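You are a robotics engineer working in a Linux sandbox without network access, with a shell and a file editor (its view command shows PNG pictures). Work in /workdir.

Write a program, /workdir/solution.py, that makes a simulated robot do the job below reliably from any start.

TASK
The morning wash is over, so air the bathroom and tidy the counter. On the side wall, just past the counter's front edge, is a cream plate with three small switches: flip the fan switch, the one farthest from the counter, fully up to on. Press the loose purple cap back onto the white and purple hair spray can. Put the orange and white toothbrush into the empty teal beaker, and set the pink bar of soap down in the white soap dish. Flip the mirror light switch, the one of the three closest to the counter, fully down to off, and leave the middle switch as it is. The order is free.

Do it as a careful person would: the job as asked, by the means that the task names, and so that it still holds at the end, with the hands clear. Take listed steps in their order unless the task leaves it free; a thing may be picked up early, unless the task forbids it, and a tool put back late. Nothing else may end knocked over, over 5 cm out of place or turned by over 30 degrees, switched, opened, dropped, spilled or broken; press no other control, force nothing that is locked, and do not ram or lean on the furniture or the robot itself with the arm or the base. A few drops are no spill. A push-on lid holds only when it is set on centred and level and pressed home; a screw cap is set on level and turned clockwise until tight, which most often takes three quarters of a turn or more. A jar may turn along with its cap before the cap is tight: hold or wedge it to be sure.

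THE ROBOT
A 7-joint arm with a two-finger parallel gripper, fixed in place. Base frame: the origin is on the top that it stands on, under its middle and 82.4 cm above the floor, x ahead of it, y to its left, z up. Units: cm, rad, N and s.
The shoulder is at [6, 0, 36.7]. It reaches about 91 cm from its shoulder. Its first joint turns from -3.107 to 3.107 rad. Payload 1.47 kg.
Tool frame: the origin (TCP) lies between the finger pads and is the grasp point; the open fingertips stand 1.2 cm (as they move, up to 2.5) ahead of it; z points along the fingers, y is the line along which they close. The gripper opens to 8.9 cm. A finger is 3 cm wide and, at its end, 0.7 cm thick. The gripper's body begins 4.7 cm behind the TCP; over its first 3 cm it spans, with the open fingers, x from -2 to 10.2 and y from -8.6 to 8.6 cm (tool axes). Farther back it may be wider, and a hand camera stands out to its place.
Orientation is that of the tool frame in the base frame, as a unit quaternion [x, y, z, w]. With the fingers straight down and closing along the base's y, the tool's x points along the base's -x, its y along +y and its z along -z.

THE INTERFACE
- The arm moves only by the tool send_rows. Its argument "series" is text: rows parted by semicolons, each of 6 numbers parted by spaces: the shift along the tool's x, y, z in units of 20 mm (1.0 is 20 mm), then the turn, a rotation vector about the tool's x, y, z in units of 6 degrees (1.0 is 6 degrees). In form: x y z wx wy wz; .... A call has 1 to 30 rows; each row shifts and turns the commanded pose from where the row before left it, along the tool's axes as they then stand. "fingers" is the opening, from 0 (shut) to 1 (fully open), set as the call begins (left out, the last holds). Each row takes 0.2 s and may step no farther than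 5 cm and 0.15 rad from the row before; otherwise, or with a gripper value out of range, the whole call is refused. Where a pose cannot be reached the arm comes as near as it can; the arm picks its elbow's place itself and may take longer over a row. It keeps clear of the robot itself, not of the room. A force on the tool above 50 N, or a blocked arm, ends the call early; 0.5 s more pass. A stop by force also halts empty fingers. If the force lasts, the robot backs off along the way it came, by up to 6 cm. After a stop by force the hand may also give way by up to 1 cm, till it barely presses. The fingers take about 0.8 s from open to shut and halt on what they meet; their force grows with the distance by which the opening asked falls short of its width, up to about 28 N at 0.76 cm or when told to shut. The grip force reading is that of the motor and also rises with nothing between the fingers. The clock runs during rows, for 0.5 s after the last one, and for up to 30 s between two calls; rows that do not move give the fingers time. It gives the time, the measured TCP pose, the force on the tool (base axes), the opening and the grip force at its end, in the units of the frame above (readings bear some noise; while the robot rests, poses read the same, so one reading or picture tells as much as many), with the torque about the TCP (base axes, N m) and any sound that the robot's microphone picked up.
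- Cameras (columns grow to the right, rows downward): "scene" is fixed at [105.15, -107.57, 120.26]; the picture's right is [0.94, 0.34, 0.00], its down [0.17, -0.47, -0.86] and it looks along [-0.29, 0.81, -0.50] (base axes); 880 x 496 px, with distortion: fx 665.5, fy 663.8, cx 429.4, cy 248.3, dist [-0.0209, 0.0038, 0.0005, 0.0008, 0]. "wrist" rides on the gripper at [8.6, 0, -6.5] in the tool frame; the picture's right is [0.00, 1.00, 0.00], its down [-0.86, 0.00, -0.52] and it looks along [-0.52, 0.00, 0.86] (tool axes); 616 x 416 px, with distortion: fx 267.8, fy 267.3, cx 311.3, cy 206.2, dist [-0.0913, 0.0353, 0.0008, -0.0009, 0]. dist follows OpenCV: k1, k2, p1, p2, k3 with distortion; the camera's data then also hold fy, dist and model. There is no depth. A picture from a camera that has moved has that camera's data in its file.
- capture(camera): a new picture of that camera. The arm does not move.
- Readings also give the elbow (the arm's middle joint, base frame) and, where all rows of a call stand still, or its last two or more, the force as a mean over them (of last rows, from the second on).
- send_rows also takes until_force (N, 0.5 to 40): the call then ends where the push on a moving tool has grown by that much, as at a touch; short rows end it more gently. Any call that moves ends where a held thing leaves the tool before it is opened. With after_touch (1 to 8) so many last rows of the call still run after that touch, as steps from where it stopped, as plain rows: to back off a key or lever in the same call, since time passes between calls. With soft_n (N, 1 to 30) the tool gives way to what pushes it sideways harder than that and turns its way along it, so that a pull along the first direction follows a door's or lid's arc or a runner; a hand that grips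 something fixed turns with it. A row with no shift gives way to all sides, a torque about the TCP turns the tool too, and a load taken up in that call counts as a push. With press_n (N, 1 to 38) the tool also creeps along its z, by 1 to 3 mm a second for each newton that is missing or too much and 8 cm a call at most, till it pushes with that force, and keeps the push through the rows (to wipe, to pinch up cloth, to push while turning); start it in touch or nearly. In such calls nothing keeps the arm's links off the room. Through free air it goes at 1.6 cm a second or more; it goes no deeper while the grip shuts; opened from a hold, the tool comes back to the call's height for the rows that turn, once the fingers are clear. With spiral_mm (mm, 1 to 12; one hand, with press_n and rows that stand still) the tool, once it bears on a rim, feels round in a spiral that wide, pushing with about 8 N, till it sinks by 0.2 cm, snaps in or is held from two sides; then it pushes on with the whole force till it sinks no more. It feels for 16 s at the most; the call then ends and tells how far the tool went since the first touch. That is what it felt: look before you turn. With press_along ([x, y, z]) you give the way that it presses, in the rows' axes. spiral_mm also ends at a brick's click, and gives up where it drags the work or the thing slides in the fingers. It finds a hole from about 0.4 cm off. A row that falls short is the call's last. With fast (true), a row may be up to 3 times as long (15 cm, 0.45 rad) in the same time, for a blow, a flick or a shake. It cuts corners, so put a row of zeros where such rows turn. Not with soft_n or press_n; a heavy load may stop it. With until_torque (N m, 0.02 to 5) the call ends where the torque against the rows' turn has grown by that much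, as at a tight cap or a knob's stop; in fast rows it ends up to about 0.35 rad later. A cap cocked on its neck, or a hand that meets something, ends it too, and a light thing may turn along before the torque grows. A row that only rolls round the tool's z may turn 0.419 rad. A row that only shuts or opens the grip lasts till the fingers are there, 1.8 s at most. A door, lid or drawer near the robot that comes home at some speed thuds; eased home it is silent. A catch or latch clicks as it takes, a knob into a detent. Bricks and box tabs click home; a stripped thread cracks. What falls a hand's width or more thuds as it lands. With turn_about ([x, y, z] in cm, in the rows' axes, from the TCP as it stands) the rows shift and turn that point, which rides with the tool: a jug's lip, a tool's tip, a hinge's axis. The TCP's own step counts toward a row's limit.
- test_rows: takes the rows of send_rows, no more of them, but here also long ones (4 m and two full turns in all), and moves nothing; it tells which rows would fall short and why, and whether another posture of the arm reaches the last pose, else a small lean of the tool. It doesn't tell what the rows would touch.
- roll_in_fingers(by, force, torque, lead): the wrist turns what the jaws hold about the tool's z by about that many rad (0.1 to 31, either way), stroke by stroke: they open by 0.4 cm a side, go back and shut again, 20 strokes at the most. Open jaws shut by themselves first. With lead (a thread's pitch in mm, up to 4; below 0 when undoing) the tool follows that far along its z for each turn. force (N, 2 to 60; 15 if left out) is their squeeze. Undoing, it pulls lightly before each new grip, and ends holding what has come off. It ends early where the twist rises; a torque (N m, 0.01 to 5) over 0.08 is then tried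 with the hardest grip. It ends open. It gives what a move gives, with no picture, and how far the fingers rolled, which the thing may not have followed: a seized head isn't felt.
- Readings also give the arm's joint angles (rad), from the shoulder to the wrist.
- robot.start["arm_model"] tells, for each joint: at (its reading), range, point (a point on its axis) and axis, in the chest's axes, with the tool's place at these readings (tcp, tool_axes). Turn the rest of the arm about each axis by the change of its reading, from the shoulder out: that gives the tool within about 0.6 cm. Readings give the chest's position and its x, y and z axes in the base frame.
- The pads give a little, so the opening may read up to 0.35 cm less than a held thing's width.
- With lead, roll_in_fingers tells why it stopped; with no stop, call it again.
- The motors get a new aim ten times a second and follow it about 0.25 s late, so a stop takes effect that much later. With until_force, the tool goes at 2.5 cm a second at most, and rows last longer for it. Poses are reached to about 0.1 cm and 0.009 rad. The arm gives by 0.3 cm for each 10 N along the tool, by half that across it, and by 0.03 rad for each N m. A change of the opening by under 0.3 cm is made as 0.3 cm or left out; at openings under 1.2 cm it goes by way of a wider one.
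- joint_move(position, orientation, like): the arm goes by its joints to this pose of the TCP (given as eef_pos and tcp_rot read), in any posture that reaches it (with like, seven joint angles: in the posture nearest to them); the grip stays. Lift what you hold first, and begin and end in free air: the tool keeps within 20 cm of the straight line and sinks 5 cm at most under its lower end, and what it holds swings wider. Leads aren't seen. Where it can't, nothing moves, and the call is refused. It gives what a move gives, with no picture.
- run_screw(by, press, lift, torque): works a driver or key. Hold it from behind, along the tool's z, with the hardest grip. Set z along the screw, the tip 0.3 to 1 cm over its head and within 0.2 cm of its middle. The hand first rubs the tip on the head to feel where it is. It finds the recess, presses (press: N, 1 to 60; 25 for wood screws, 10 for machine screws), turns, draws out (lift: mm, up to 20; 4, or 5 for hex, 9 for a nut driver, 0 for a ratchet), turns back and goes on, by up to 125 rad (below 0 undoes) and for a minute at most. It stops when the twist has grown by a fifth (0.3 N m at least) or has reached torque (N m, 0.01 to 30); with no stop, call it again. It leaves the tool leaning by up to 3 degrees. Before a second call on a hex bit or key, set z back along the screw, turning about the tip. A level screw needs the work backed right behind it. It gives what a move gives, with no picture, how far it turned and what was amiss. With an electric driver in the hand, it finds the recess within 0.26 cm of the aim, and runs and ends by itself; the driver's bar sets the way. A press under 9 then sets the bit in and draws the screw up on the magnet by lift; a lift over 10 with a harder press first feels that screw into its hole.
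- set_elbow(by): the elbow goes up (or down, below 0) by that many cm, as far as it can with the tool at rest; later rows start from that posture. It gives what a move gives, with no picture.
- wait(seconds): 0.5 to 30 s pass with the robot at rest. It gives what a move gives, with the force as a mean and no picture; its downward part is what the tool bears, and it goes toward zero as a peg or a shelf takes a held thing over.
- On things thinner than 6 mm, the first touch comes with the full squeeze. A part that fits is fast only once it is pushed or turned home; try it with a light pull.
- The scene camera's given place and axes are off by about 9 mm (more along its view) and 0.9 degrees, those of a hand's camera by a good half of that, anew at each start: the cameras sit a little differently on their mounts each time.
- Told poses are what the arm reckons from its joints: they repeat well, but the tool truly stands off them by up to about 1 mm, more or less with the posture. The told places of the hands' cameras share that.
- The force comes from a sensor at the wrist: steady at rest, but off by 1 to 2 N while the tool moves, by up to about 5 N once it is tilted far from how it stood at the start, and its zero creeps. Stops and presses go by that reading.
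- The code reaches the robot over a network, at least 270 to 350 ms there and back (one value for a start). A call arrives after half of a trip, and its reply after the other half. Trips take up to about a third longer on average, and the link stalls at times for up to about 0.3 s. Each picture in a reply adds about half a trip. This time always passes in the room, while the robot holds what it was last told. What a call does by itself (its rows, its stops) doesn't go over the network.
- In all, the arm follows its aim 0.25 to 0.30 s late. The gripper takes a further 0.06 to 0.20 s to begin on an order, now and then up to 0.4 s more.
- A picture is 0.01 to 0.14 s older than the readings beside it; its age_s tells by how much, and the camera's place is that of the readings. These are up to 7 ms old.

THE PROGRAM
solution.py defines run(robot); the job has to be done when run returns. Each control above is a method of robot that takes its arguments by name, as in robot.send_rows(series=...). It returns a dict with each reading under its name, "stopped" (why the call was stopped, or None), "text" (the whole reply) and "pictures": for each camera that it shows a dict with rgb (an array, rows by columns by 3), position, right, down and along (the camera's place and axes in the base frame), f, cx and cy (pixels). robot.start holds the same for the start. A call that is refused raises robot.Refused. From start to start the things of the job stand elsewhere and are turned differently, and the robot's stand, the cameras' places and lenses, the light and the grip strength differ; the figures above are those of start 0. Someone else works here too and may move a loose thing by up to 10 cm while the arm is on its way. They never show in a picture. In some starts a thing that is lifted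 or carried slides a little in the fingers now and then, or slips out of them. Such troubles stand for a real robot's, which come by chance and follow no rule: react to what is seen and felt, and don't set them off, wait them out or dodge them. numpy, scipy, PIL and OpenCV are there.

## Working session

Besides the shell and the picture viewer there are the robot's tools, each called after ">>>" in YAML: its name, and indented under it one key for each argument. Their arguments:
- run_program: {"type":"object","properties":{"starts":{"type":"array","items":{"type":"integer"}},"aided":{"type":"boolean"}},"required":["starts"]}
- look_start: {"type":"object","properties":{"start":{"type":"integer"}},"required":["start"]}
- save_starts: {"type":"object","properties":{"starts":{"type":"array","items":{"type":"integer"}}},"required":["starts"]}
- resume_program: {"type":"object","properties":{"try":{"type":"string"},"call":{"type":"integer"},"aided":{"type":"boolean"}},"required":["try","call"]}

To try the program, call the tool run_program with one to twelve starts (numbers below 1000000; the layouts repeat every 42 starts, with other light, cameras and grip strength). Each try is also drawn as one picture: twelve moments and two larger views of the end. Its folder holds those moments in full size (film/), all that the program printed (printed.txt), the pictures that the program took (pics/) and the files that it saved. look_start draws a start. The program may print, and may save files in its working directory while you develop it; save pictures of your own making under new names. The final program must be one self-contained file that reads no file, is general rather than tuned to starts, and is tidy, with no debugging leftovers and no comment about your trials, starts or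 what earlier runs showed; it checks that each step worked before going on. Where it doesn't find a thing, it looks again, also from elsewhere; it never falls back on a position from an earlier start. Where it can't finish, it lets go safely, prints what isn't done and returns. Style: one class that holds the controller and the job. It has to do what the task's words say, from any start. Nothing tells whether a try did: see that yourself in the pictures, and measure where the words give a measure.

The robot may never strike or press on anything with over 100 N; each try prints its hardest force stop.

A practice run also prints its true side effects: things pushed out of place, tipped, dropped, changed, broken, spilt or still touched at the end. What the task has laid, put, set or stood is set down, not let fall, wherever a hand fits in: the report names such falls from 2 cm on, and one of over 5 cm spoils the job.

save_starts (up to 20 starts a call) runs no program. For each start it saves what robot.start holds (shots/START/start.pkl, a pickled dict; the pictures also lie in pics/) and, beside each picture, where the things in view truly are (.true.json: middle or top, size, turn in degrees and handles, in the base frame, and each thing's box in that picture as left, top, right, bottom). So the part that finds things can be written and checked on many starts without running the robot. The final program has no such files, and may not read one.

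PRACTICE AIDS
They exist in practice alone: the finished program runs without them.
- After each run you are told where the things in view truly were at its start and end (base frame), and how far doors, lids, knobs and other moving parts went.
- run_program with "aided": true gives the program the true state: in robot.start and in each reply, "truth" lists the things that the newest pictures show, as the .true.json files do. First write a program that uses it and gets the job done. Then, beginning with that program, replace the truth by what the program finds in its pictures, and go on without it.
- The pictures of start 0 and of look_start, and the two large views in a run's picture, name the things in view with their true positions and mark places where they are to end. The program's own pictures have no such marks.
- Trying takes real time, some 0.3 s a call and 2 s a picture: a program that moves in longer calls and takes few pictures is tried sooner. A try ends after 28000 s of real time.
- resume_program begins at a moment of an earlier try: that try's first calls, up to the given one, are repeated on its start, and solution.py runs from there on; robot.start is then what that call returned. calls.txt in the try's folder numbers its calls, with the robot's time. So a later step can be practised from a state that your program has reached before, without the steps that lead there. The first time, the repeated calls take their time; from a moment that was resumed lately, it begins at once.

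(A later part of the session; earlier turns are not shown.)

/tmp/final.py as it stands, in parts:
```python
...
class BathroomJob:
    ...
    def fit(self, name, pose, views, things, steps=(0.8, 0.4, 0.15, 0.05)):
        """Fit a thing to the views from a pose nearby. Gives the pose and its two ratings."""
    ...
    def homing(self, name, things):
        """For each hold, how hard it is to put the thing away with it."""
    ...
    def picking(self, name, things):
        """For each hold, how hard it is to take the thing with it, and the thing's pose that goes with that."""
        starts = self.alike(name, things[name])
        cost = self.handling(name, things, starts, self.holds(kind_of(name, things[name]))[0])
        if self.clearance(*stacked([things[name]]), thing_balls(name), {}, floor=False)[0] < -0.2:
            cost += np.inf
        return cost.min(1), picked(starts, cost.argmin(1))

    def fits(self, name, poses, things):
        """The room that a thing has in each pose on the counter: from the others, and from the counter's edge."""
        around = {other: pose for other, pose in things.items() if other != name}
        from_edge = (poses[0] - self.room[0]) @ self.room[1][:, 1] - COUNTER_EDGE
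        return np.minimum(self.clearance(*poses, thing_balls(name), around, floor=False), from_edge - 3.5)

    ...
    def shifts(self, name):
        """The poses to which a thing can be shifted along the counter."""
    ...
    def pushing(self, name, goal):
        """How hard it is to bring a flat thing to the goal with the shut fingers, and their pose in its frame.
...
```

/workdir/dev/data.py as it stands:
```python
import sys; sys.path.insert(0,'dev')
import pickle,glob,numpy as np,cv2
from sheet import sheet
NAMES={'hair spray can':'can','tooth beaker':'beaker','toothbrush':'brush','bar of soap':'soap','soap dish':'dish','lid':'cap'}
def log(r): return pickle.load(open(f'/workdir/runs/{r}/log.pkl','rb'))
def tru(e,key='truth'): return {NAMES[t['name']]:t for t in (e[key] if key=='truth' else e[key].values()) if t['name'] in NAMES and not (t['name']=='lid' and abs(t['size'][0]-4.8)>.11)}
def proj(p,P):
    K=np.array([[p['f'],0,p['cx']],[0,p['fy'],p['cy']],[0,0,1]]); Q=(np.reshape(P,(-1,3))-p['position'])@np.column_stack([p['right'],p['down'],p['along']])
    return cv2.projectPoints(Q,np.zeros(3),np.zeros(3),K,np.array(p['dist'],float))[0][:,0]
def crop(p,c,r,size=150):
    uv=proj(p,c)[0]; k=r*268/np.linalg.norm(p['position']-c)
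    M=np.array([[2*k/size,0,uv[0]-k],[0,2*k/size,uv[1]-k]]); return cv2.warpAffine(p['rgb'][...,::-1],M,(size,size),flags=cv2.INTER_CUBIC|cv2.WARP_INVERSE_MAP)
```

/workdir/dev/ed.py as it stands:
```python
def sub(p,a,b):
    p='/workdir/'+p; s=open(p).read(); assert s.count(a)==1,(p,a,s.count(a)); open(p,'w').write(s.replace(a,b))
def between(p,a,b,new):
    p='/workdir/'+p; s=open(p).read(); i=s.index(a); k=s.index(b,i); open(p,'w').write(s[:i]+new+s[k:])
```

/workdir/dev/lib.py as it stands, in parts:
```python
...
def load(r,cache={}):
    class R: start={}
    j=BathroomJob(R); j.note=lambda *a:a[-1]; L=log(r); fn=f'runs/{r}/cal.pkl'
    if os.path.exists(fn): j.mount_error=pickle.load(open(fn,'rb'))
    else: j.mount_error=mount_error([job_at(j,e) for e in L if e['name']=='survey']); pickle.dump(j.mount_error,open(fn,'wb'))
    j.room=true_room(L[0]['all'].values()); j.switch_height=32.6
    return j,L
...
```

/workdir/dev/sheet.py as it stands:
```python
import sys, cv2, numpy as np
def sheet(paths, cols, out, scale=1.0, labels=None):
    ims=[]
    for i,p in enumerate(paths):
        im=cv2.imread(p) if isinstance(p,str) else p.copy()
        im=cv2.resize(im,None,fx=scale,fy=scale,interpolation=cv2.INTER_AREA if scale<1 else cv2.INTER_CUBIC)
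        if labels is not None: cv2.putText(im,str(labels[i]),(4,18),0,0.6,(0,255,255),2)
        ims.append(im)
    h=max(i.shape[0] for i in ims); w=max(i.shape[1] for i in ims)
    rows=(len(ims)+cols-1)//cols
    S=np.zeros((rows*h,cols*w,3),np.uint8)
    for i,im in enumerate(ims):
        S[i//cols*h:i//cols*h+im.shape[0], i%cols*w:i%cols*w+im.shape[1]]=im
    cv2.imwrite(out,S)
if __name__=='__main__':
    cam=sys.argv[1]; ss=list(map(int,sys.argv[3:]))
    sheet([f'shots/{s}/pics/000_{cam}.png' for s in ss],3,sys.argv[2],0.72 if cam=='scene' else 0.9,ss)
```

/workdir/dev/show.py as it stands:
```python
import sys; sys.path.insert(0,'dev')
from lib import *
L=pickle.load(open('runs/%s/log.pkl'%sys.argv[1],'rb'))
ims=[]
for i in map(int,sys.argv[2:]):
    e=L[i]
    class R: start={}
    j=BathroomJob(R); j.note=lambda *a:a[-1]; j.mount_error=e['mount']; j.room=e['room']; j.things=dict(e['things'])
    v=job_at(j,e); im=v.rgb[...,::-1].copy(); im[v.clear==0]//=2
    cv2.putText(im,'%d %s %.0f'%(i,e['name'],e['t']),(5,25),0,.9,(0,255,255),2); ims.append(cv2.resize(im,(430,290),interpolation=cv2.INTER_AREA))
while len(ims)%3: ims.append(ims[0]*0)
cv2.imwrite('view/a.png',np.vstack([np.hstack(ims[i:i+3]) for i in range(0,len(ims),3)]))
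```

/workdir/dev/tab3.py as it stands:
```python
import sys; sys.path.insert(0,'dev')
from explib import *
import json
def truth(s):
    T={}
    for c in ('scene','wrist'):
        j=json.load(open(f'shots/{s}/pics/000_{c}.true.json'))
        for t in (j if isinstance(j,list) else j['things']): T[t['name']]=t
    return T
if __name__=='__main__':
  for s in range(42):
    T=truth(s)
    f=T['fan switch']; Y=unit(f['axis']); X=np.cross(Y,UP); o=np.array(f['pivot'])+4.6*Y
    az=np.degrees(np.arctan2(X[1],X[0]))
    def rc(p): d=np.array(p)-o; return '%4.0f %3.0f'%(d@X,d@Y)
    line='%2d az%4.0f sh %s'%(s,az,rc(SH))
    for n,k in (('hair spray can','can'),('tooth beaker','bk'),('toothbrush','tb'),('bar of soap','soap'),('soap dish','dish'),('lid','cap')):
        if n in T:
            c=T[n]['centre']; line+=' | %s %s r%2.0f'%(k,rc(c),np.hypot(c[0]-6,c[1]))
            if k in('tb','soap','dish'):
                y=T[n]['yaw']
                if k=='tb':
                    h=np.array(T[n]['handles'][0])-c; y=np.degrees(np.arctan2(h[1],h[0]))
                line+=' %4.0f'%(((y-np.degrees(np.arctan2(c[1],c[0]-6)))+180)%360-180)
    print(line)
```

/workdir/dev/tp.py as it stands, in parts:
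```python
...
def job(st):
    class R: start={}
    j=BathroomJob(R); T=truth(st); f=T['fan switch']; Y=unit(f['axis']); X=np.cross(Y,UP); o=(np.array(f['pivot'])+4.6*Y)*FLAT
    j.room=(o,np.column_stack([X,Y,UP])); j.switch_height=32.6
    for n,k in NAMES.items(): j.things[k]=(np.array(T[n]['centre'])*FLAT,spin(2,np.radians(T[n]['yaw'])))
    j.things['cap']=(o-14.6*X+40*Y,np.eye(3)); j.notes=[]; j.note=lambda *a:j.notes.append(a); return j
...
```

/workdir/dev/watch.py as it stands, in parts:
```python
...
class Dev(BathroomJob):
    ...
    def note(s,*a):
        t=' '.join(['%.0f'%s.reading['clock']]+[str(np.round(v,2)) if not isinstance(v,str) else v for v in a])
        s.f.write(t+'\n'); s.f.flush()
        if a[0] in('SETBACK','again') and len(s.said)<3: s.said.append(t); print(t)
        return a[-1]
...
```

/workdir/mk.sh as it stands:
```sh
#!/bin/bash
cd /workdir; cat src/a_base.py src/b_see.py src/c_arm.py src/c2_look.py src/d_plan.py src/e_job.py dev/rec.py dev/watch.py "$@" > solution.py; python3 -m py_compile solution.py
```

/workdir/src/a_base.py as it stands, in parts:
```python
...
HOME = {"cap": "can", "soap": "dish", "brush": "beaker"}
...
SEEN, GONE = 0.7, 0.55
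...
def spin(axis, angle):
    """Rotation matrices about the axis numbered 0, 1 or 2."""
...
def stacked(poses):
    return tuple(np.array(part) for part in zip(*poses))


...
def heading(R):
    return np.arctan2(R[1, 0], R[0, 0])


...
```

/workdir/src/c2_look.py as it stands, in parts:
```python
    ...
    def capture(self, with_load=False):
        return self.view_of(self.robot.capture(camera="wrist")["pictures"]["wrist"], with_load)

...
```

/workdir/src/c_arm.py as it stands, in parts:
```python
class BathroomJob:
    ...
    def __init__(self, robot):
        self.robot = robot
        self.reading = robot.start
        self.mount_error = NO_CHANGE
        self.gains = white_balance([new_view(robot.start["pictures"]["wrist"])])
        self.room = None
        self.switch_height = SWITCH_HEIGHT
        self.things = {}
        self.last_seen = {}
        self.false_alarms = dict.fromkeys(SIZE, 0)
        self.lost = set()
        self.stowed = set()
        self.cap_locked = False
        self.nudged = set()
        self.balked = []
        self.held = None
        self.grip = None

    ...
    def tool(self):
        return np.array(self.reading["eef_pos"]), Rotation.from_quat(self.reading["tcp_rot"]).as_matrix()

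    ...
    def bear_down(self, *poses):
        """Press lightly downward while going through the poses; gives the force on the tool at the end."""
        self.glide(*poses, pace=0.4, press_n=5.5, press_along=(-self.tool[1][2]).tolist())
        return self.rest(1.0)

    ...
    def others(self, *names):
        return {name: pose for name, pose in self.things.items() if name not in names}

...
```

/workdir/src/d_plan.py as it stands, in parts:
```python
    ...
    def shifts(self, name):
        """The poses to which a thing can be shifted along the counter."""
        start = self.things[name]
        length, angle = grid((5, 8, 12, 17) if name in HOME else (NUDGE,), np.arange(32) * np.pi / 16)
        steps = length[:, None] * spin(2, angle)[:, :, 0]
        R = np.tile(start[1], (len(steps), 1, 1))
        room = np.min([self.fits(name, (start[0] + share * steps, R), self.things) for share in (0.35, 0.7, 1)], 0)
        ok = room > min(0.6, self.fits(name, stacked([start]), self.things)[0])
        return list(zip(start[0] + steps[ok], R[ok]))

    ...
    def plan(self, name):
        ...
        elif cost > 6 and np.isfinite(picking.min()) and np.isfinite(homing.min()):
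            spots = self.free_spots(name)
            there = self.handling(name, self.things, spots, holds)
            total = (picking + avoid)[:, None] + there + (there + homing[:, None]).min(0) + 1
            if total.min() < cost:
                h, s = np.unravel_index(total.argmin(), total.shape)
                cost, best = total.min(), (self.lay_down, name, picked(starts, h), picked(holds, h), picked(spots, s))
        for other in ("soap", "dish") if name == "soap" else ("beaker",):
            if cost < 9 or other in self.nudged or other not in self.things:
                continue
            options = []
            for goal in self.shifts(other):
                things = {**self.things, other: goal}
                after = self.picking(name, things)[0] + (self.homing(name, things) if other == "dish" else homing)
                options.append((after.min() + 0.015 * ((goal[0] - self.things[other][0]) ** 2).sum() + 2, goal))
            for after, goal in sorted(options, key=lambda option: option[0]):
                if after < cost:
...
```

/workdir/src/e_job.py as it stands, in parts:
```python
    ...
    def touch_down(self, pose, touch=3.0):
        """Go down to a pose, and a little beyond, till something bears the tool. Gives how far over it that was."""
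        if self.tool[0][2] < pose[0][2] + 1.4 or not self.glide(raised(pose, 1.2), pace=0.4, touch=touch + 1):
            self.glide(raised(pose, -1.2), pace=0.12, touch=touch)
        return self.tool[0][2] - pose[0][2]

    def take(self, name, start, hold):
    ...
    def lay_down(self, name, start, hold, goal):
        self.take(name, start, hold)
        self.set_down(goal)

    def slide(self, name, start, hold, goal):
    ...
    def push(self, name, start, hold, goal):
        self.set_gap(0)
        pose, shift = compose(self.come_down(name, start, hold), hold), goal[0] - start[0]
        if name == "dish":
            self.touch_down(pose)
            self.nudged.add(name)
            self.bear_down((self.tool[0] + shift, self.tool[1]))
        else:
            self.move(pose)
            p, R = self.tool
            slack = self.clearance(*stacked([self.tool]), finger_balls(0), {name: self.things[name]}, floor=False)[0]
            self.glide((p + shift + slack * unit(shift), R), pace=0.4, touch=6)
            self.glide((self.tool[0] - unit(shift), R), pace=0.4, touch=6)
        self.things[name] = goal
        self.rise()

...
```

```bash
cd /workdir; grep -v "look \|T err\|in dish\|pic \|search" runs/044_start1030/notes.txt | head -20; cat dev/tr.sh; dev/tr.sh 044_start1030 70 113 190
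```

```text
30 room 60.62 1.0 1.0
30 room 60.62 1.0 1.0
30 room 60.62 1.0 1.0
50 room 72.68 1.0 1.0
50 orange 0.0
50 T room [ 0.26 -0.2   0.  ] -0.0
50 plan soap push dish 4.56
112 T MOVED dish [0.2 1.9 0. ] tilt 0 tcp [-4.91  6.72 22.76]
112 plan soap put_home soap inf
112 SETBACK the hand has no room to bring the soap to the dish
112 plan soap put_home soap inf
112 SETBACK the hand has no room to bring the soap to the dish
112 plan soap put_home soap inf
112 SETBACK the hand has no room to bring the soap to the dish
112 plan soap put_home soap inf
112 SETBACK the hand has no room to bring the soap to the dish
112 plan soap put_home soap inf
112 SETBACK the hand has no room to bring the soap to the dish
112 plan soap put_home soap inf
112 SETBACK the hand has no room to bring the soap to the dish
#!/bin/bash
# run t0 t1
awk -v a=$2 -v b=$3 '$2+0>=a && $2+0<=b' runs/$1/trace.txt | grep -v ' wait ' | sed -E "s/command<//; s/<genexpr><glide//; s/'until_force'/uf/; s/ +/ /g" | cut -c1-${4:-150}
35 71 swing<travel join [ 1.17 -0.27 -0.05 2.6 0.21 1.11 0.48] p[14.27 26.68 22.76] q[ 1.13 -0.27 -0.01 2.6 0.21 1.11 0.48] F[ 0.3 0. -0.1] g0.00 
38 78 send {uf: 6} p[14.01 26.54 12.72] q[1.13 0.02 0.02 2.68 0.3 0.76 0.38] F[-0.2 0.1 0. ] g0.00 
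41 83 send {uf: 6} p[14.22 26.64 7.7 ] q[1.12 0.2 0.04 2.68 0.38 0.57 0.3 ] F[ 0. 0. -0.1] g0.00 
44 87 send {uf: 6} p[13.72 26.53 4.68] q[1.12 0.32 0.07 2.65 0.42 0.49 0.27] F[0. 0.1 0.1] g0.00 
46 91 send {uf: 3.0} p[13.71 26.55 3.7 ] q[1.11 0.36 0.08 2.64 0.44 0.46 0.25] F[-0.2 -0.1 0.6] g0.00 stopped in row 11: the force on the tool changed by as much as was ask
48 96 send {'press_n': 5.5} p[13.84 30.39 3.4 ] q[1.14 0.43 0.08 2.52 0.41 0.5 0.32] F[ 0.9 -1.2 3.6] g0.00 
51 101 send {uf: 15} p[13.71 30.29 6.29] q[1.15 0.32 0.07 2.55 0.38 0.58 0.35] F[ 0. 0.1 -0.2] g0.00 
53 105 send p[13.86 30.35 21.67] q[ 1.12 -0.13 0.06 2.51 0.25 1.06 0.5 ] F[ 0.2 0. -0.3] g0.00 
55 109 swing<travel join [ 1.37 -0.18 0.05 2.52 -0.03 1.06 1.43] p[11.26 30.42 22.35] q[ 1.29 -0.18 0.13 2.52 -0.01 1.06 1.42] F[-0.1 0. -0.2] g0.00 
56 111 swing<travel join [ 1.63 -0.23 0.04 2.54 -0.31 1.05 2.37] p[ 8.68 31.93 23.97] q[ 1.57 -0.23 0.09 2.54 -0.3 1.05 2.36] F[ 0.2 -0.1 0.2] g0.00 
```

```bash
cd /workdir; grep -v "look \|T err\|in dish\|pic \|search" runs/044_start1034/notes.txt | head -16;  dev/tr.sh 044_start1034 60 95 190
```

```text
29 room 75.52 1.11 1.02
29 room 75.52 1.11 1.02
29 room 75.52 1.11 1.02
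49 room 80.47 1.1 1.0
49 orange 0.0
49 T room [ 0.3  -0.18  0.  ] 0.1
49 plan soap push soap 7.52
83 T MOVED soap [1.4 6.3 0. ] tilt 0 tcp [-6.83 -5.1   5.76]
83 SETBACK the soap is no longer where it was
94 plan soap put_home soap inf
94 SETBACK the hand has no room to bring the soap to the dish
94 plan soap put_home soap inf
94 SETBACK the hand has no room to bring the soap to the dish
94 plan soap put_home soap inf
94 SETBACK the hand has no room to bring the soap to the dish
94 plan soap put_home soap inf
33 64 set_gap<push send {'fingers': 0.0} p[24.15 24.96 36.67] q[ 0.88 -0.67 0.18 2.53 -0.12 1.19 1.28] F[-0.4 -0.7 0.3] g0.00 
35 68 swing<travel join [-0.21 -0.43 0.15 2.57 -0.11 1.3 0.57] p[31.22 -4.78 27.92] q[-0.2 -0.43 0.15 2.57 -0.12 1.3 0.57] F[-0.2 0.5 -0.3] g0.00 
36 70 swing<travel join [-1.29 -0.2 0.12 2.61 -0.11 1.42 -0.15] p[ 10.5 -17.9 22.24] q[-1.25 -0.2 0.08 2.61 -0.11 1.42 -0.15] F[-0.2 0.4 0.2] g0.00 
39 76 send {uf: 6} p[ 10.55 -17.89 12.31] q[-1.24 0.11 0.06 2.66 -0.15 1.06 -0.08] F[-0.3 0.4 0.3] g0.00 
42 82 send {uf: 6} p[ 10.07 -17.12 7.26] q[-1.24 0.29 0.02 2.66 -0.15 0.89 -0.03] F[-0.3 0.5 0.6] g0.00 
45 86 send {uf: 15} p[ 10.11 -17.11 10.23] q[-1.24 0.17 0.02 2.68 -0.13 0.98 -0.05] F[0. 0.3 0. ] g0.00 
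47 89 send p[ 10. -17.15 21.74] q[-1.22 -0.21 0.01 2.64 -0.1 1.4 -0.1 ] F[-0.2 0.6 0.3] g0.00 
49 92 swing<travel join [-0.73 -0.38 0.06 2.5 -0.02 1.28 -0.15] p[ 27.85 -18.08 28.89] q[-0.71 -0.38 0.04 2.5 -0.03 1.28 -0.13] F[-0.3 0.4 -0.2] g0.00 
```

```bash
cd /workdir; for f in $(grep -l "push dish" runs/*/notes.txt); do echo $f; grep "push dish\|MOVED dish" $f | head -3; grep press_n ${f%notes.txt}trace.txt | head -1 | cut -c1-170; done; python3 - <<'E'
import sys; sys.path.insert(0,'dev')
from lib import *
L=log('044_start1030')
for i,e in enumerate(L[:13]):
    d=e['all'].get('soap dish'); print(i,e['name'],round(e['t']),d['centre'],d['yaw'],e['tool'][0],e['tool'][1][:,2],e['tool'][1][:,0])
E
python3 dev/show.py 044_start1030 8 9 10 11
```

```text
runs/024_start22/notes.txt
126 plan soap push dish 7.43
runs/034_start22/notes.txt
160 plan soap push dish 5.34
215 T MOVED dish [0.  3.3 0. ] tilt 0 tcp [-4.86  6.97 22.8 ]
95 198 command<<genexpr><glide send {'press_n': 5.5} p[14.42 30.58  3.41] q[1.14 0.43 0.07 2.51 0.4  0.5  0.32] F[ 0.6 -3.5  7.3] g0.00 
runs/044_start1030/notes.txt
50 plan soap push dish 4.56
112 T MOVED dish [0.2 1.9 0. ] tilt 0 tcp [-4.91  6.72 22.76]
48 96 command<<genexpr><glide send {'press_n': 5.5} p[13.84 30.39  3.4 ] q[1.14 0.43 0.08 2.52 0.41 0.5  0.32] F[ 0.9 -1.2  3.6] g0.00 
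0 start 0 [13.6, 25.2, 1.2] -36.0 [31.26  6.99 61.47] [ 0.  0. -1.] [-1.  0.  0.]
1 survey 9 [13.6, 25.2, 1.2] -36.0 [30.26 30.08 32.59] [-0.01 -0.   -1.  ] [ 0.96  0.28 -0.01]
2 survey 15 [13.6, 25.2, 1.2] -36.0 [43.11 26.89 33.57] [ 0. -0. -1.] [-0.45  0.89 -0.  ]
3 survey 24 [13.6, 25.2, 1.2] -36.0 [40.14 31.06 34.23] [ 0.77 -0.25 -0.59] [ 0.56 -0.18  0.81]
4 survey 30 [13.6, 25.2, 1.2] -36.0 [51.31 29.11 40.42] [ 0.87  0.46 -0.18] [0.16 0.08 0.98]
5 survey 39 [13.6, 25.2, 1.2] -36.0 [51.12 40.23 34.3 ] [-0.39  0.77 -0.51] [-0.22  0.46  0.86]
6 survey 45 [13.6, 25.2, 1.2] -36.0 [53.17 41.96 32.46] [ 0.3  0.3 -0.9] [0.64 0.64 0.43]
7 survey 50 [13.6, 25.2, 1.2] -36.0 [38.02 39.13 36.6 ] [ 0.23 -0.05 -0.97] [ 0.95 -0.21  0.24]
8 check_plan 72 [13.6, 25.2, 1.2] -36.0 [14.31 26.71 22.76] [-0.29 -0.17 -0.94] [ 0.82  0.47 -0.34]
9 check_plan 79 [13.6, 25.2, 1.2] -36.0 [14.02 26.54 12.74] [-0.3  -0.17 -0.94] [ 0.81  0.47 -0.35]
10 check_plan 84 [13.6, 25.2, 1.2] -36.0 [14.22 26.62  7.71] [-0.3  -0.16 -0.94] [ 0.82  0.46 -0.34]
11 find 112 [13.8, 27.1, 1.2] -36.0 [ 8.69 31.92 23.96] [ 0.29 -0.17 -0.94] [ 0.82 -0.47  0.33]
12 check_plan 126 [13.8, 27.1, 1.2] -36.0 [50.86 62.03 23.01] [ 0.22  0.26 -0.94] [0.6  0.72 0.34]
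```

View /workdir/view/a.png

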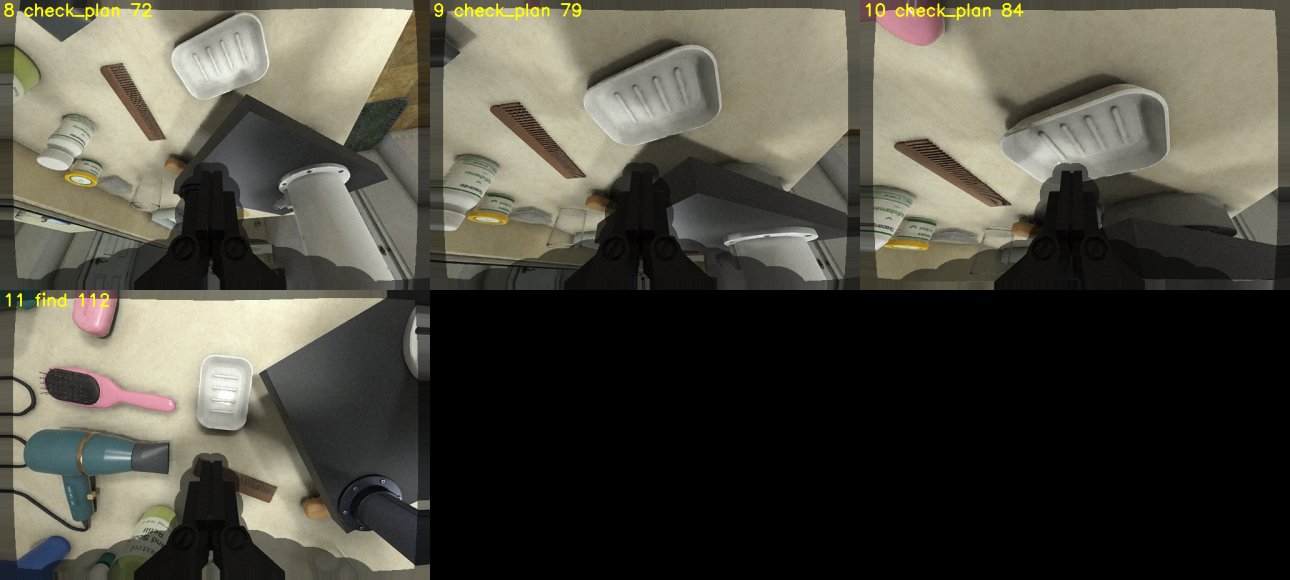

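```bash
cd /workdir; python3 dev/show.py 044_start1034 1 8 10 11; cat dev/mc.py; cat /tmp/c12.py; python3 - <<'E'
import sys; sys.path.insert(0,'dev')
from lib import *
L=log('044_start1034'); e=L[12]; print(e['all']['bar of soap'],e['room'][0],heading(e['room'][1]))
E
```

```text
# Monte-Carlo: thing dropped near its start; is there a plan?   usage: mc.py name n seed
from tp import *
import pickle
name,n,seed=sys.argv[1],int(sys.argv[2]),int(sys.argv[3]); rng=np.random.default_rng(seed)
MOVER=seed>=100
def case(st,rng):
    j=job(st)
    done={'soap':[], 'cap':['soap'], 'brush':['soap','cap']}[name]
    for d in done: j.things[d]=picked(j.homes(d,j.things),0)
    p,R=j.things[name]
    while True:
        sp=p+rng.normal(0,5,3)*FLAT
        if MOVER:
            P=(p+rng.uniform(5,10)*spin(2,rng.uniform(0,6.283))[:,0],spin(2,rng.normal(0,.15))@R)
            if j.fits(name,stacked([P]),j.things)[0]>-2.5 and j.clearance(*stacked([P]),thing_balls(name),j.others(name),floor=False)[0]>.5: break
            continue
        P=resting('cap',sp,rng.uniform(0,6.28),rng.choice([1,1,1,2])) if name=='cap' else (sp,spin(2,rng.normal(0,.6))@R)
        inroom=(sp-j.room[0])@j.room[1]
        if j.clearance(*stacked([P]),thing_balls(name),j.others(name),floor=False)[0]>0 and inroom[1]>COUNTER_EDGE+1: break
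    j.things[name]=P; return j
def solve(j):
    line=''
    for _ in range(6):
        try: do,m,s,h,g=(*j.plan(name),None)[:5]
        except Setback: return False,line+' NONE'
        line+=' %s%.1f'%('' if g is None else do.__name__+':'+m+':',j.notes[-1][-1])
        if g is None: return True,line
        if m=='can' and j.things['cap'][0][2]>5: j.things['cap']=raised(g,CAP_SEAT)
        j.things[m]=g
        if m!=name: j.nudged.add(m)
    return False,line+' LOOP'
if __name__=='__main__':
    bad=[]; ok=0; t=time.time(); moves={}
    for i in range(n):
        st=i%42; j=case(st,rng); T=dict(j.things); good,line=solve(j); ok+=good
        key=' '.join(w.rsplit(':',1)[0] for w in line.split() if ':' in w); moves[key]=moves.get(key,0)+1
        if not good: bad.append((st,T,j.room))
    print(name,'ok',ok,'of',n,'%.0fs'%(time.time()-t),moves); pickle.dump(bad,open('/tmp/bad_%s_%d.pkl'%(name,seed),'wb'))
import sys; sys.path.insert(0,'dev')
from tp import *
import pickle
for st,T,room in pickle.load(open('/tmp/hard_soap.pkl','rb')):
    j=job(st); j.things=dict(T); j.room=room; t=time.time(); print(st,sim(j).split('| cap')[0],'%.0fs'%(time.time()-t))
{'name': 'bar of soap', 'centre': [18.3, -5.7, 1.5], 'size': [8.7, 5.7, 3.0], 'yaw': 114.0, 'tilt': 0, 'foot_top_z': [0.0, 3.0]} [82.79 23.14  0.  ] 0.7871434926494426
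```

View /workdir/view/a.png

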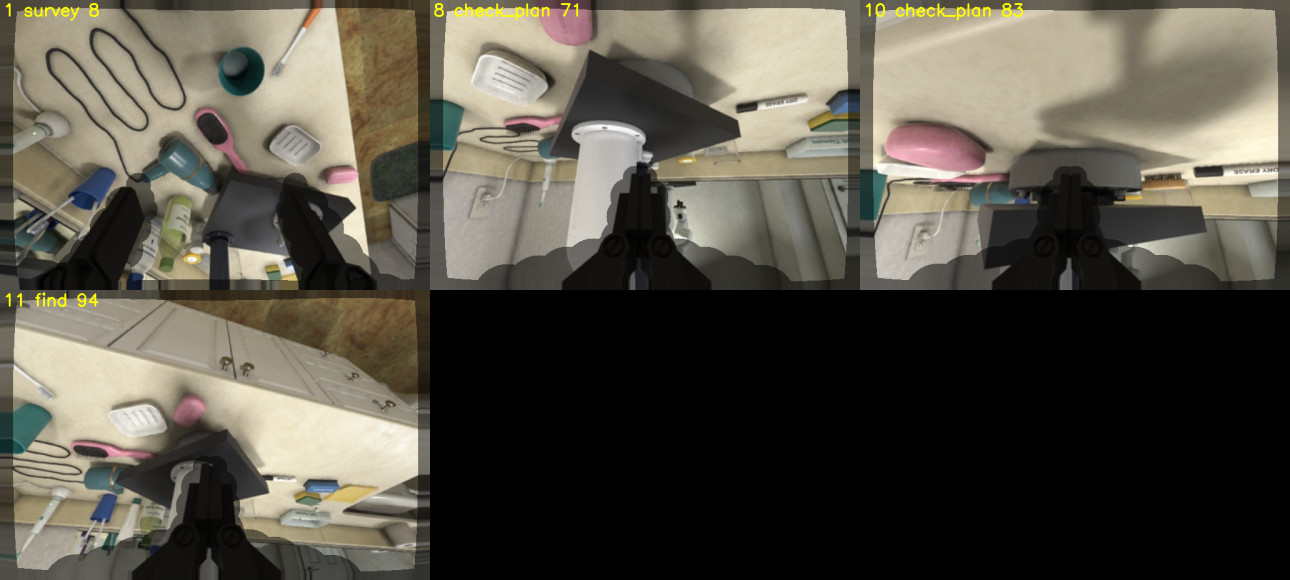

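```bash
cd /workdir; cat dev/tp.py; cat > /tmp/c20.py <<'E'
import sys; sys.path.insert(0,'dev')
from tp import *
import pickle
L=pickle.load(open('runs/044_start1034/log.pkl','rb')); e=L[12]
j=job(26); j.things=dict(e['things']); j.room=e['room']
print({k:(v[0].round(1),round(np.degrees(heading(v[1])))) for k,v in j.things.items()})
print('picking',j.picking('soap',j.things)[0].min(),'homing',j.homing('soap',j.things).min(), 'fits',j.fits('soap',stacked([j.things['soap']]),j.things))
hom=j.homing('soap',j.things)
for g in j.shifts('soap'):
    T={**j.things,'soap':g}; a=(j.picking('soap',T)[0]+hom).min(); c=j.pushing('soap',g)[0]
    print((g[0]-j.things['soap'][0])[:2].round(1),round(a,1),round(c,1),end=' | ')
E
python3 /tmp/c20.py
```

```text
import sys,time; sys.path.insert(0,'/workdir/dev')
exec(''.join(open(f'/workdir/src/{f}.py').read() for f in ('a_base','c_arm','d_plan','e_job')))
from tab3 import truth
np.set_printoptions(precision=2,suppress=True,linewidth=170)
NAMES={'hair spray can':'can','tooth beaker':'beaker','toothbrush':'brush','bar of soap':'soap','soap dish':'dish'}
def job(st):
    class R: start={}
    j=BathroomJob(R); T=truth(st); f=T['fan switch']; Y=unit(f['axis']); X=np.cross(Y,UP); o=(np.array(f['pivot'])+4.6*Y)*FLAT
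    j.room=(o,np.column_stack([X,Y,UP])); j.switch_height=32.6
    for n,k in NAMES.items(): j.things[k]=(np.array(T[n]['centre'])*FLAT,spin(2,np.radians(T[n]['yaw'])))
    j.things['cap']=(o-14.6*X+40*Y,np.eye(3)); j.notes=[]; j.note=lambda *a:j.notes.append(a); return j
def sim(j):
    line=''
    for n in ('soap','cap','brush'):
        line+=' | '+n; t=time.time()
        for _ in range(4):
            try: do,m,s,h,g=(*j.plan(n),None)[:5]
            except Setback: line+=' NONE'; break
            line+=' %s%.1f'%('' if g is None else do.__name__+':'+m+':',j.notes[-1][-1])
            if g is None:
                j.things[n]=picked(j.homes(n,j.things),0); break
            if do.__name__=='push': line+=str(np.round((g[0]-s[0])@j.room[1][:,:2]))
            j.things[m]=g
            if m!=n: j.nudged.add(m)
        if time.time()-t>4: line+=' (%.0fs)'%(time.time()-t)
    return line
if __name__=='__main__':
  for st in map(int,sys.argv[1:]) if sys.argv[1:] else range(42): print('%2d'%st+sim(job(st)),flush=True)Traceback (most recent call last):
  File "/tmp/c20.py", line 5, in <module>
    j=job(26); j.things=dict(e['things']); j.room=e['room']
  File "/workdir/dev/tp.py", line 8, in job
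    j=BathroomJob(R); T=truth(st); f=T['fan switch']; Y=unit(f['axis']); X=np.cross(Y,UP); o=(np.array(f['pivot'])+4.6*Y)*FLAT
  File "<string>", line 281, in __init__
NameError: name 'white_balance' is not defined
```

```bash
cd /workdir; python3 - <<'E'
import sys; sys.path.insert(0,'dev')
from ed import *
sub('dev/tp.py',"from tab3 import truth","new_view=white_balance=lambda x:None\nfrom tab3 import truth")
sub('dev/tp.py',"class R: start={}","class R: start={'pictures':{'wrist':0}}")
sub('dev/tp.py',"            j.things[m]=g\n            if m!=n: j.nudged.add(m)","            j.origins.setdefault(m,j.things[m][0]); j.things[m]=g")
sub('dev/mc.py',"        j.things[m]=g\n        if m!=name: j.nudged.add(m)","        j.origins.setdefault(m,j.things[m][0]); j.things[m]=g")
sub('src/c_arm.py',"self.nudged = set()","self.origins = {}")
sub('src/d_plan.py','''        """The poses to which a thing can be shifted along the counter."""
''','''        """The poses to which a thing can be shifted along the counter; one that is to stay keeps near its origin."""
''')
sub('src/d_plan.py','''        steps = length[:, None] * spin(2, angle)[:, :, 0]
''','''        steps = length[:, None] * spin(2, angle)[:, :, 0]
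        if name not in HOME:
            steps += self.origins.get(name, start[0]) - start[0]
''')
sub('src/d_plan.py',"if cost < 9 or other in self.nudged or other not in self.things:","if cost < 9 or other not in self.things:")
sub('src/e_job.py','''        self.take(name, start, hold)
        self.nudged.add(name)
''','''        self.take(name, start, hold)
        self.origins.setdefault(name, start[0])
''')
sub('src/e_job.py','''            self.touch_down(pose)
            self.nudged.add(name)
            self.bear_down((self.tool[0] + shift, self.tool[1]))
''','''            self.touch_down(pose)
            self.origins.setdefault(name, start[0])
            # The fingers may slide over its floor, as far as its wall, before the dish comes along.
            for _ in range(3):
                self.bear_down((self.tool[0] + shift, self.tool[1]))
                seen, quality, share = self.fit(name, (goal[0] - shift / 3, goal[1]), [self.capture()], self.others(name))
                shift = goal[0] - seen[0]
                self.note("dragged", quality, share, shift)
                if quality < SEEN or share < 0.3 or np.linalg.norm(shift) < 0.5:
                    break
''')
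E
python3 /tmp/c20.py
```

```text
{'beaker': (array([35.8, 27.3,  0. ]), 0), 'can': (array([57.1, 30. ,  0. ]), 0), 'dish': (array([22.,  6.,  0.]), 74), 'cap': (array([43.8, 40.8,  0. ]), 180), 'brush': (array([45.5, 17.3,  0. ]), 171), 'soap': (array([18.1, -5.8,  0. ]), 114)}
picking inf homing 3.239719752386123 fits [0.34]
[5. 0.] 4.2 inf | [ 1.  -4.9] inf inf | [ 1.9 -4.6] 7.3 inf | [ 2.8 -4.2] 5.6 inf | [ 3.5 -3.5] 4.8 inf | [ 4.2 -2.8] 4.1 inf | [ 4.6 -1.9] 3.8 inf | [ 4.9 -1. ] 3.8 inf | 
```

```bash
cd /workdir; (timeout 560 python3 dev/mc.py soap 252 101 & timeout 560 python3 dev/mc.py soap 252 102; wait)
```

```text
soap ok 249 of 252 105s {'': 211, 'push:soap': 32, 'push:dish': 6, 'push:soap lay_down:soap': 1, 'lay_down:soap': 2}
soap ok 248 of 252 117s {'': 201, 'push:soap': 34, 'lay_down:soap': 10, 'push:dish': 7}
```

```bash
cd /workdir; grep -v "look \|T err\|in dish\|pic \|search" runs/044_start1022/notes.txt | sed -n 7,40p;  dev/tr.sh 044_start1022 165 200 170
```

```text
50 plan soap push soap 6.27
88 T MOVED soap [-4.1  6.2  0. ] tilt 0 tcp [-4.84  4.49  5.8 ]
88 SETBACK the soap is no longer where it was
98 plan soap push soap 4.54
146 T MOVED soap [-3.8  2.8  0. ] tilt 0 tcp [-7.49  3.99 23.83]
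146 plan soap put_home soap 2.24
181 gap 5.44
181 INJ home dish [-1.07 -4.06  0.  ]
191 again the soap slipped out of the fingers
191 SETBACK the soap slipped out of the fingers
194 T MOVED soap [6.7 3.1 1.3] tilt 84 tcp [ 7.79  1.73 23.86]
226 SETBACK the soap is not to be seen
270 SETBACK the soap is not to be seen
305 SETBACK the soap is not to be seen
342 SETBACK the soap is not to be seen
378 plan cap put_home cap 2.05
414 gap 4.6
414 INJ home can [7.05 1.66 0.  ]
427 T held cap [-0.08 -0.02 -0.04] -0.17
431 T held cap [-0.13 -0.03  0.02] -0.13
436 T held cap [-0.16 -0.01 -0.01] -0.42
436 sag 0.0 0.76 0.76
449 off -1.18
449 again the cap did not come to rest in its place
459 T held cap [-0.13 -0.02 -0.03] 0.37
462 T held cap [-0.08 -0.01 -0.03] -0.08
466 T held cap [-0.1  -0.02 -0.04] -0.08
472 T held cap [-0.05 -0.01 -0.03] -0.06
472 sag 0.0 0.7 0.7
483 off 0.08
493 weight 1.5
509 T MOVED cap [ 0.2  0.  -4.6] tilt 0 tcp [-2.56 -4.82  5.06]
509 plan brush put_home brush 1.5
538 touch -0.01
85 165 send {uf: 6} p[ 6.3 31.99 11.77] q[ 1.62 0.01 -0.06 2.79 0. 0.35 -2.34] F[-0.2 0.2 -0.5] g7.25 
88 170 send {uf: 6} p[ 6.25 32.08 6.71] q[ 1.6 0.23 -0.02 2.77 0.04 0.15 -2.37] F[-0.2 0.4 -0.4] g7.25 
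91 174 send {uf: 6} p[ 6.23 32.1 3.83] q[ 1.58 0.36 -0.01 2.74 0.04 0.05 -2.37] F[-0.1 0.2 -0.4] g7.25 
93 176 send {uf: 6} p[ 6.31 32.01 2.73] q[ 1.57 0.4 0. 2.73 0.03 0.01 -2.37] F[-0.1 0.2 -0.3] g7.25 
95 180 set_gap<take send {'fingers': 0.0} p[ 6.29 32.01 2.82] q[ 1.57 0.4 0. 2.73 0.03 0.01 -2.37] F[-0.1 0.2 0. ] g5.44 
97 183 send {uf: 15} p[ 6.26 32.01 5.8 ] q[ 1.57 0.27 -0.01 2.76 0.02 0.11 -2.35] F[-0.2 0.2 -1.4] g5.44 
99 188 send p[ 6.27 32.01 21.86] q[ 1.62 -0.34 -0.06 2.72 -0.03 0.76 -2.32] F[-0.1 0.1 -1.5] g5.44 
101 191 swing<travel join [ 0.9 -0.22 0.45 2.6 -0.02 0.77 -1.5 ] p[13.04 33.72 22.02] q[ 1.12 -0.26 0.29 2.64 -0.01 0.76 -1.76] F[ 0.2 -0.2 -0.4] g0.00 the held thing lef
102 192 swing<travel join [ 1.27 -0.28 -0. 2.55 0.17 0.92 -1.98] p[13.99 33.73 25.38] q[ 1.24 -0.28 0.02 2.55 0.18 0.92 -1.99] F[-0.3 0.1 -0.7] g0.00 
105 196 swing<travel join [ 1.14 -0.22 -0.14 2.6 0.46 0.65 -1.45] p[23.37 35.04 23.96] q[ 1.07 -0.21 -0.07 2.6 0.48 0.66 -1.46] F[ 0. -0.1 -0.5] g0.00 
108 200 swing<travel join [ 0.74 -0.18 -0.26 2.52 0.4 0.85 -1.89] p[35.99 22.37 23.96] q[ 0.73 -0.18 -0.25 2.52 0.4 0.85 -1.88] F[-0.1 0.3 -0.4] g0.00 
```

```bash
cd /workdir; for f in $(grep -l "soap slipped" runs/*/notes.txt); do echo "$f $(grep -c 'INJ drop soap' $f) $(grep -A12 -m1 'soap slipped' $f | grep -m1 'MOVED soap')"; done; python3 - <<'E'
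import sys; sys.path.insert(0,'dev')
from lib import *
for r in('043_start1004','044_start1022'):
    L=log(r); last=None
    for i,e in enumerate(L):
        t=e['all'].get('bar of soap')
        if t!=last: print(r,i,round(e['t']),t['centre'],t['yaw'],t['tilt'],t['size'],t['foot_top_z']); last=t
E
```

```text
runs/023_start11/notes.txt 0 
runs/024_start10/notes.txt 0 
runs/042_start41/notes.txt 0 251 T MOVED soap [ 2.  -0.3  0. ] tilt 0 tcp [ 2.38  4.   25.49]
runs/043_start1003/notes.txt 0 
runs/043_start1004/notes.txt 1 126 T MOVED soap [-6.7 -3.5  0. ] tilt 180 tcp [ 5.07  2.86 22.48]
runs/043_start1005/notes.txt 1 167 T MOVED soap [2.9 0.1 0. ] tilt 0 tcp [ 5.11 -3.02 22.51]
runs/043_start1006/notes.txt 1 
runs/043_start1011/notes.txt 1 122 T MOVED soap [-1.6 -1.1  0. ] tilt 0 tcp [-2.64  4.6  22.48]
runs/043_start1013/notes.txt 1 
runs/043_start1015/notes.txt 1 118 T MOVED soap [-3.4  1.6  0. ] tilt 11 tcp [-0.45 -0.8  23.85]
runs/043_start1016/notes.txt 1 118 T MOVED soap [-0.5  2.   0. ] tilt 11 tcp [-0.52 10.54 21.52]
runs/044_start1022/notes.txt 0 194 T MOVED soap [6.7 3.1 1.3] tilt 84 tcp [ 7.79  1.73 23.86]
runs/044_start1025/notes.txt 0 
runs/044_start1026/notes.txt 1 125 T MOVED soap [-2.8  0.1  0. ] tilt 0 tcp [ 0.05 -5.84 22.5 ]
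runs/044_start1040/notes.txt 1 119 T MOVED soap [2.8 1.7 0. ] tilt 0 tcp [ 3.24  4.78 22.51]
043_start1004 0 0 [27.6, -6.2, 1.5] 123.0 0 [8.7, 5.7, 3.0] [0.0, 3.0]
043_start1004 12 126 [20.9, -9.7, 1.5] 120.0 180 [8.7, 5.7, 3.0] [0.0, 3.0]
043_start1004 16 169 [43.0, -8.0, 21.4] 113.0 179 [8.7, 5.7, 3.0] [19.8, 22.9]
043_start1004 17 176 [43.0, -8.0, 11.4] 113.0 179 [8.7, 5.7, 3.0] [9.9, 13.0]
043_start1004 18 182 [43.1, -8.3, 6.3] 113.0 179 [8.7, 5.7, 3.0] [4.8, 7.8]
043_start1004 19 214 [43.1, -8.2, 2.4] 113.0 180 [8.7, 5.7, 3.0] [0.9, 3.9]
044_start1022 0 0 [14.1, 23.0, 1.5] 24.0 0 [8.7, 5.7, 3.0] [0.0, 3.0]
044_start1022 10 88 [10.0, 29.2, 1.5] 22.0 0 [8.7, 5.7, 3.0] [0.0, 3.0]
044_start1022 15 146 [6.2, 32.0, 1.5] 44.0 0 [8.7, 5.7, 3.0] [0.0, 3.0]
044_start1022 19 194 [12.9, 35.1, 2.8] -28.0 84 [8.7, 5.7, 3.0] [-0.3, 5.9]
```

```bash
cd /workdir; grep -v "look \|T err\|in dish\|pic \|search" runs/044_start1040/notes.txt | awk '$1>=375' | head -40;  dev/tr.sh 044_start1040 400 465 200
```

```text
384 T held brush [ 0.02 -0.04 -0.07] 0.56
390 T held brush [ 0.03 -0.01  0.04] 0.56
409 off -0.58
409 T held brush [-0.16 -0.11 -0.12] -0.44
409 again the beaker is no longer where it was
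421 T held brush [-0.64 -0.05 -0.16] 1.43
426 T held brush [-0.55 -0.05 -0.12] 0.69
432 T held brush [-0.61 -0.01 -0.18] 0.23
450 off -0.55
450 T held brush [-0.63  0.04 -0.13] 0.33
450 again the beaker is no longer where it was
459 no view beaker the brush slipped out of the fingers
460 no view beaker the arm was stopped on its way
465 T MOVED brush [-4.3  4.2 -9. ] tilt 0 tcp [ 0.24  7.3  14.22]
465 T MOVED beaker [-0.1 -0.8  0. ] tilt 0 tcp [-0.66  7.6  19.02]
474 orange 0.0
506 off -1.16
506 again the brush did not come to rest in its place
506 SETBACK the brush did not come to rest in its place
512 plan brush put_home brush 0.84
546 touch 0.58
548 gap 0.0
551 SETBACK the fingers missed the brush
559 plan brush put_home brush 1.21
586 touch 0.57
589 gap 0.0
592 SETBACK the fingers missed the brush
600 plan brush put_home brush 1.05
626 touch 0.56
629 gap 0.0
632 SETBACK the fingers missed the brush
640 plan brush put_home brush 1.05
666 touch 0.6
666 SETBACK the fingers did not get down to the counter beside the brush
674 plan brush put_home brush 1.05
700 touch 0.57
703 gap 0.0
706 SETBACK the fingers missed the brush
714 plan brush put_home brush 1.05
739 touch 0.56
220 402 send {uf: 3.5} p[35.67 56.13 16.35] q[0.71 1.07 0.2 1.04 0.6 1.44 0.99] F[-2.7 -1.3 0.3] g0.84 
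222 408 send {uf: 2.5} p[35.64 56.12 14.63] q[0.72 1.1 0.2 1.03 0.6 1.42 0.97] F[-2.8 -0.9 0.5] g0.84 stopped in row 18: the force on the tool changed by as much as was ask
225 412 send {uf: 15} p[35.64 56.12 17.59] q[0.71 1.04 0.21 1.05 0.6 1.45 1. ] F[-2.8 -1.3 0.2] g0.81 
227 416 send p[35.75 56.19 33.73] q[0.7 0.93 0.24 0.82 0.59 1.72 1.22] F[-2.6 -1.3 -0.4] g0.75 
229 420 swing<travel join [ 1.29 0.27 -0.12 1.73 -0.04 1.06 0.68] p[28.56 52.38 32.62] q[ 1.25 0.27 -0.07 1.73 -0.06 1.06 0.68] F[-0.5 0.1 0. ] g0.75 
232 424 swing<travel join [ 0.68 0.78 -0.02 1.02 0.73 1.81 1.02] p[39.82 48.52 34.22] q[0.66 0.78 0.02 1.02 0.7 1.8 1.02] F[-2.4 -1.2 0. ] g0.72 
235 430 send {uf: 6} p[39.86 48.45 26.72] q[0.67 0.83 0.02 1.14 0.69 1.67 0.93] F[-2.4 -1.2 0. ] g0.72 
238 434 send {uf: 6} p[39.86 48.44 26.71] q[0.67 0.82 0.02 1.16 0.69 1.66 0.92] F[-2.8 -1.3 0.3] g0.72 
241 444 send {uf: 3.5} p[39.93 48.47 16.35] q[0.67 0.97 0.03 1.19 0.69 1.52 0.81] F[-2.6 -1.2 0.1] g0.72 
243 449 send {uf: 2.5} p[39.92 48.48 14.66] q[ 0.7 1. -0.01 1.18 0.71 1.51 0.79] F[-2.8 -1.4 0.9] g0.72 stopped in row 16: the force on the tool changed by as much as was ask
246 453 send {uf: 15} p[39.9 48.49 17.63] q[ 0.69 0.95 -0. 1.19 0.7 1.54 0.82] F[-2.8 -1.2 0. ] g0.72 
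248 458 send p[39.83 48.38 33.81] q[0.65 0.78 0.03 1.04 0.69 1.78 1.02] F[-3.1 -1.1 -0.2] g0.72 
250 460 swing<travel join [ 1.1 0.39 -0.02 1.69 0.04 1.12 0.53] p[39.84 48.37 33.84] q[0.65 0.78 0.03 1.04 0.69 1.78 1.02] F[-2.5 -1.2 -0.2] g0.00 the held thing left the tool; the commanded pose is n
251 462 swing<travel join [0.84 0.63 0.02 1.41 0.34 1.17 0.51] p[41.45 51.46 24.91] q[ 0.87 0.63 -0.01 1.4 0.37 1.18 0.49] F[-1.6 0. 0.3] g0.00 
252 464 swing<travel join [ 1.03 0.48 0.02 1.77 -0.01 0.55 0. ] p[38.83 56.22 24.04] q[ 1.02 0.48 0.02 1.77 -0.02 0.55 -0. ] F[-1.3 0.1 -0.5] g0.00 
```

```bash
cd /workdir; python3 - <<'E'
import sys; sys.path.insert(0,'dev')
from lib import *
L=log('044_start1040')
for i,e in enumerate(L):
    if 380<e['t']<480:
        b=e['all']['tooth beaker']; t=e['all']['toothbrush']; print(i,e['name'],round(e['t']),b['centre'],b['yaw'],e['things'].get('beaker',[0])[0],t['centre'],t['tilt'],e['tool'][1][:,0],e['tool'][1][:,2], e['grip'][0] if e['held'] else '')
E
python3 dev/show.py 044_start1040 33 34 35 36 37 38 39 40 41
```

```text
31 check_plan 384 [39.5, 48.6, 5.0] -141.0 [35.32 56.27  0.  ] [34.7, 56.5, 28.8] 79 [ 0.62 -0.23 -0.75] [-0.7   0.26 -0.66] [ 2.94 -0.    5.12]
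32 check_plan 390 [39.5, 48.6, 5.0] -141.0 [35.32 56.27  0.  ] [34.6, 56.6, 21.3] 79 [ 0.62 -0.23 -0.75] [-0.7   0.26 -0.66] [ 2.94 -0.    5.12]
33 check_beaker 409 [39.5, 48.6, 5.0] -141.0 [35.32 56.27  0.  ] [34.7, 56.6, 9.4] 78 [ 0.62 -0.23 -0.75] [-0.7   0.26 -0.66] [ 2.94 -0.    5.12]
34 find 421 [39.5, 48.6, 5.0] -141.0 0 [31.3, 54.0, 28.7] 25 [0.86 0.5  0.11] [ 0.1   0.06 -0.99] [ 2.94 -0.    5.12]
35 check_plan 426 [39.5, 48.6, 5.0] -141.0 [39.61 48.58  0.  ] [38.7, 49.0, 29.3] 79 [ 0.63 -0.23 -0.75] [-0.7   0.26 -0.67] [ 2.94 -0.    5.12]
36 check_plan 432 [39.5, 48.6, 5.0] -141.0 [39.61 48.58  0.  ] [38.6, 48.9, 21.9] 79 [ 0.62 -0.23 -0.75] [-0.71  0.25 -0.66] [ 2.94 -0.    5.12]
37 check_beaker 450 [39.5, 48.6, 5.0] -141.0 [39.61 48.58  0.  ] [38.6, 48.9, 9.8] 79 [ 0.62 -0.23 -0.75] [-0.71  0.25 -0.66] [ 2.94 -0.    5.12]
38 find 465 [39.4, 47.8, 5.0] 172.0 0 [34.3, 53.1, 0.8] 0 [0.47 0.82 0.33] [ 0.17  0.29 -0.94] 
39 find 469 [39.4, 47.8, 5.0] 172.0 0 [34.3, 53.1, 0.8] 0 [0.82 0.47 0.33] [ 0.29  0.16 -0.94] 
40 find 474 [39.4, 47.8, 5.0] 172.0 [39.48 47.87  0.  ] [34.3, 53.1, 0.8] 0 [0.47 0.82 0.33] [ 0.17  0.29 -0.94] 
41 check_plan 480 [39.4, 47.8, 5.0] 172.0 [39.48 47.82  0.  ] [34.3, 53.1, 0.8] 0 [ 0.62 -0.22 -0.75] [-0.7   0.25 -0.66] 
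```

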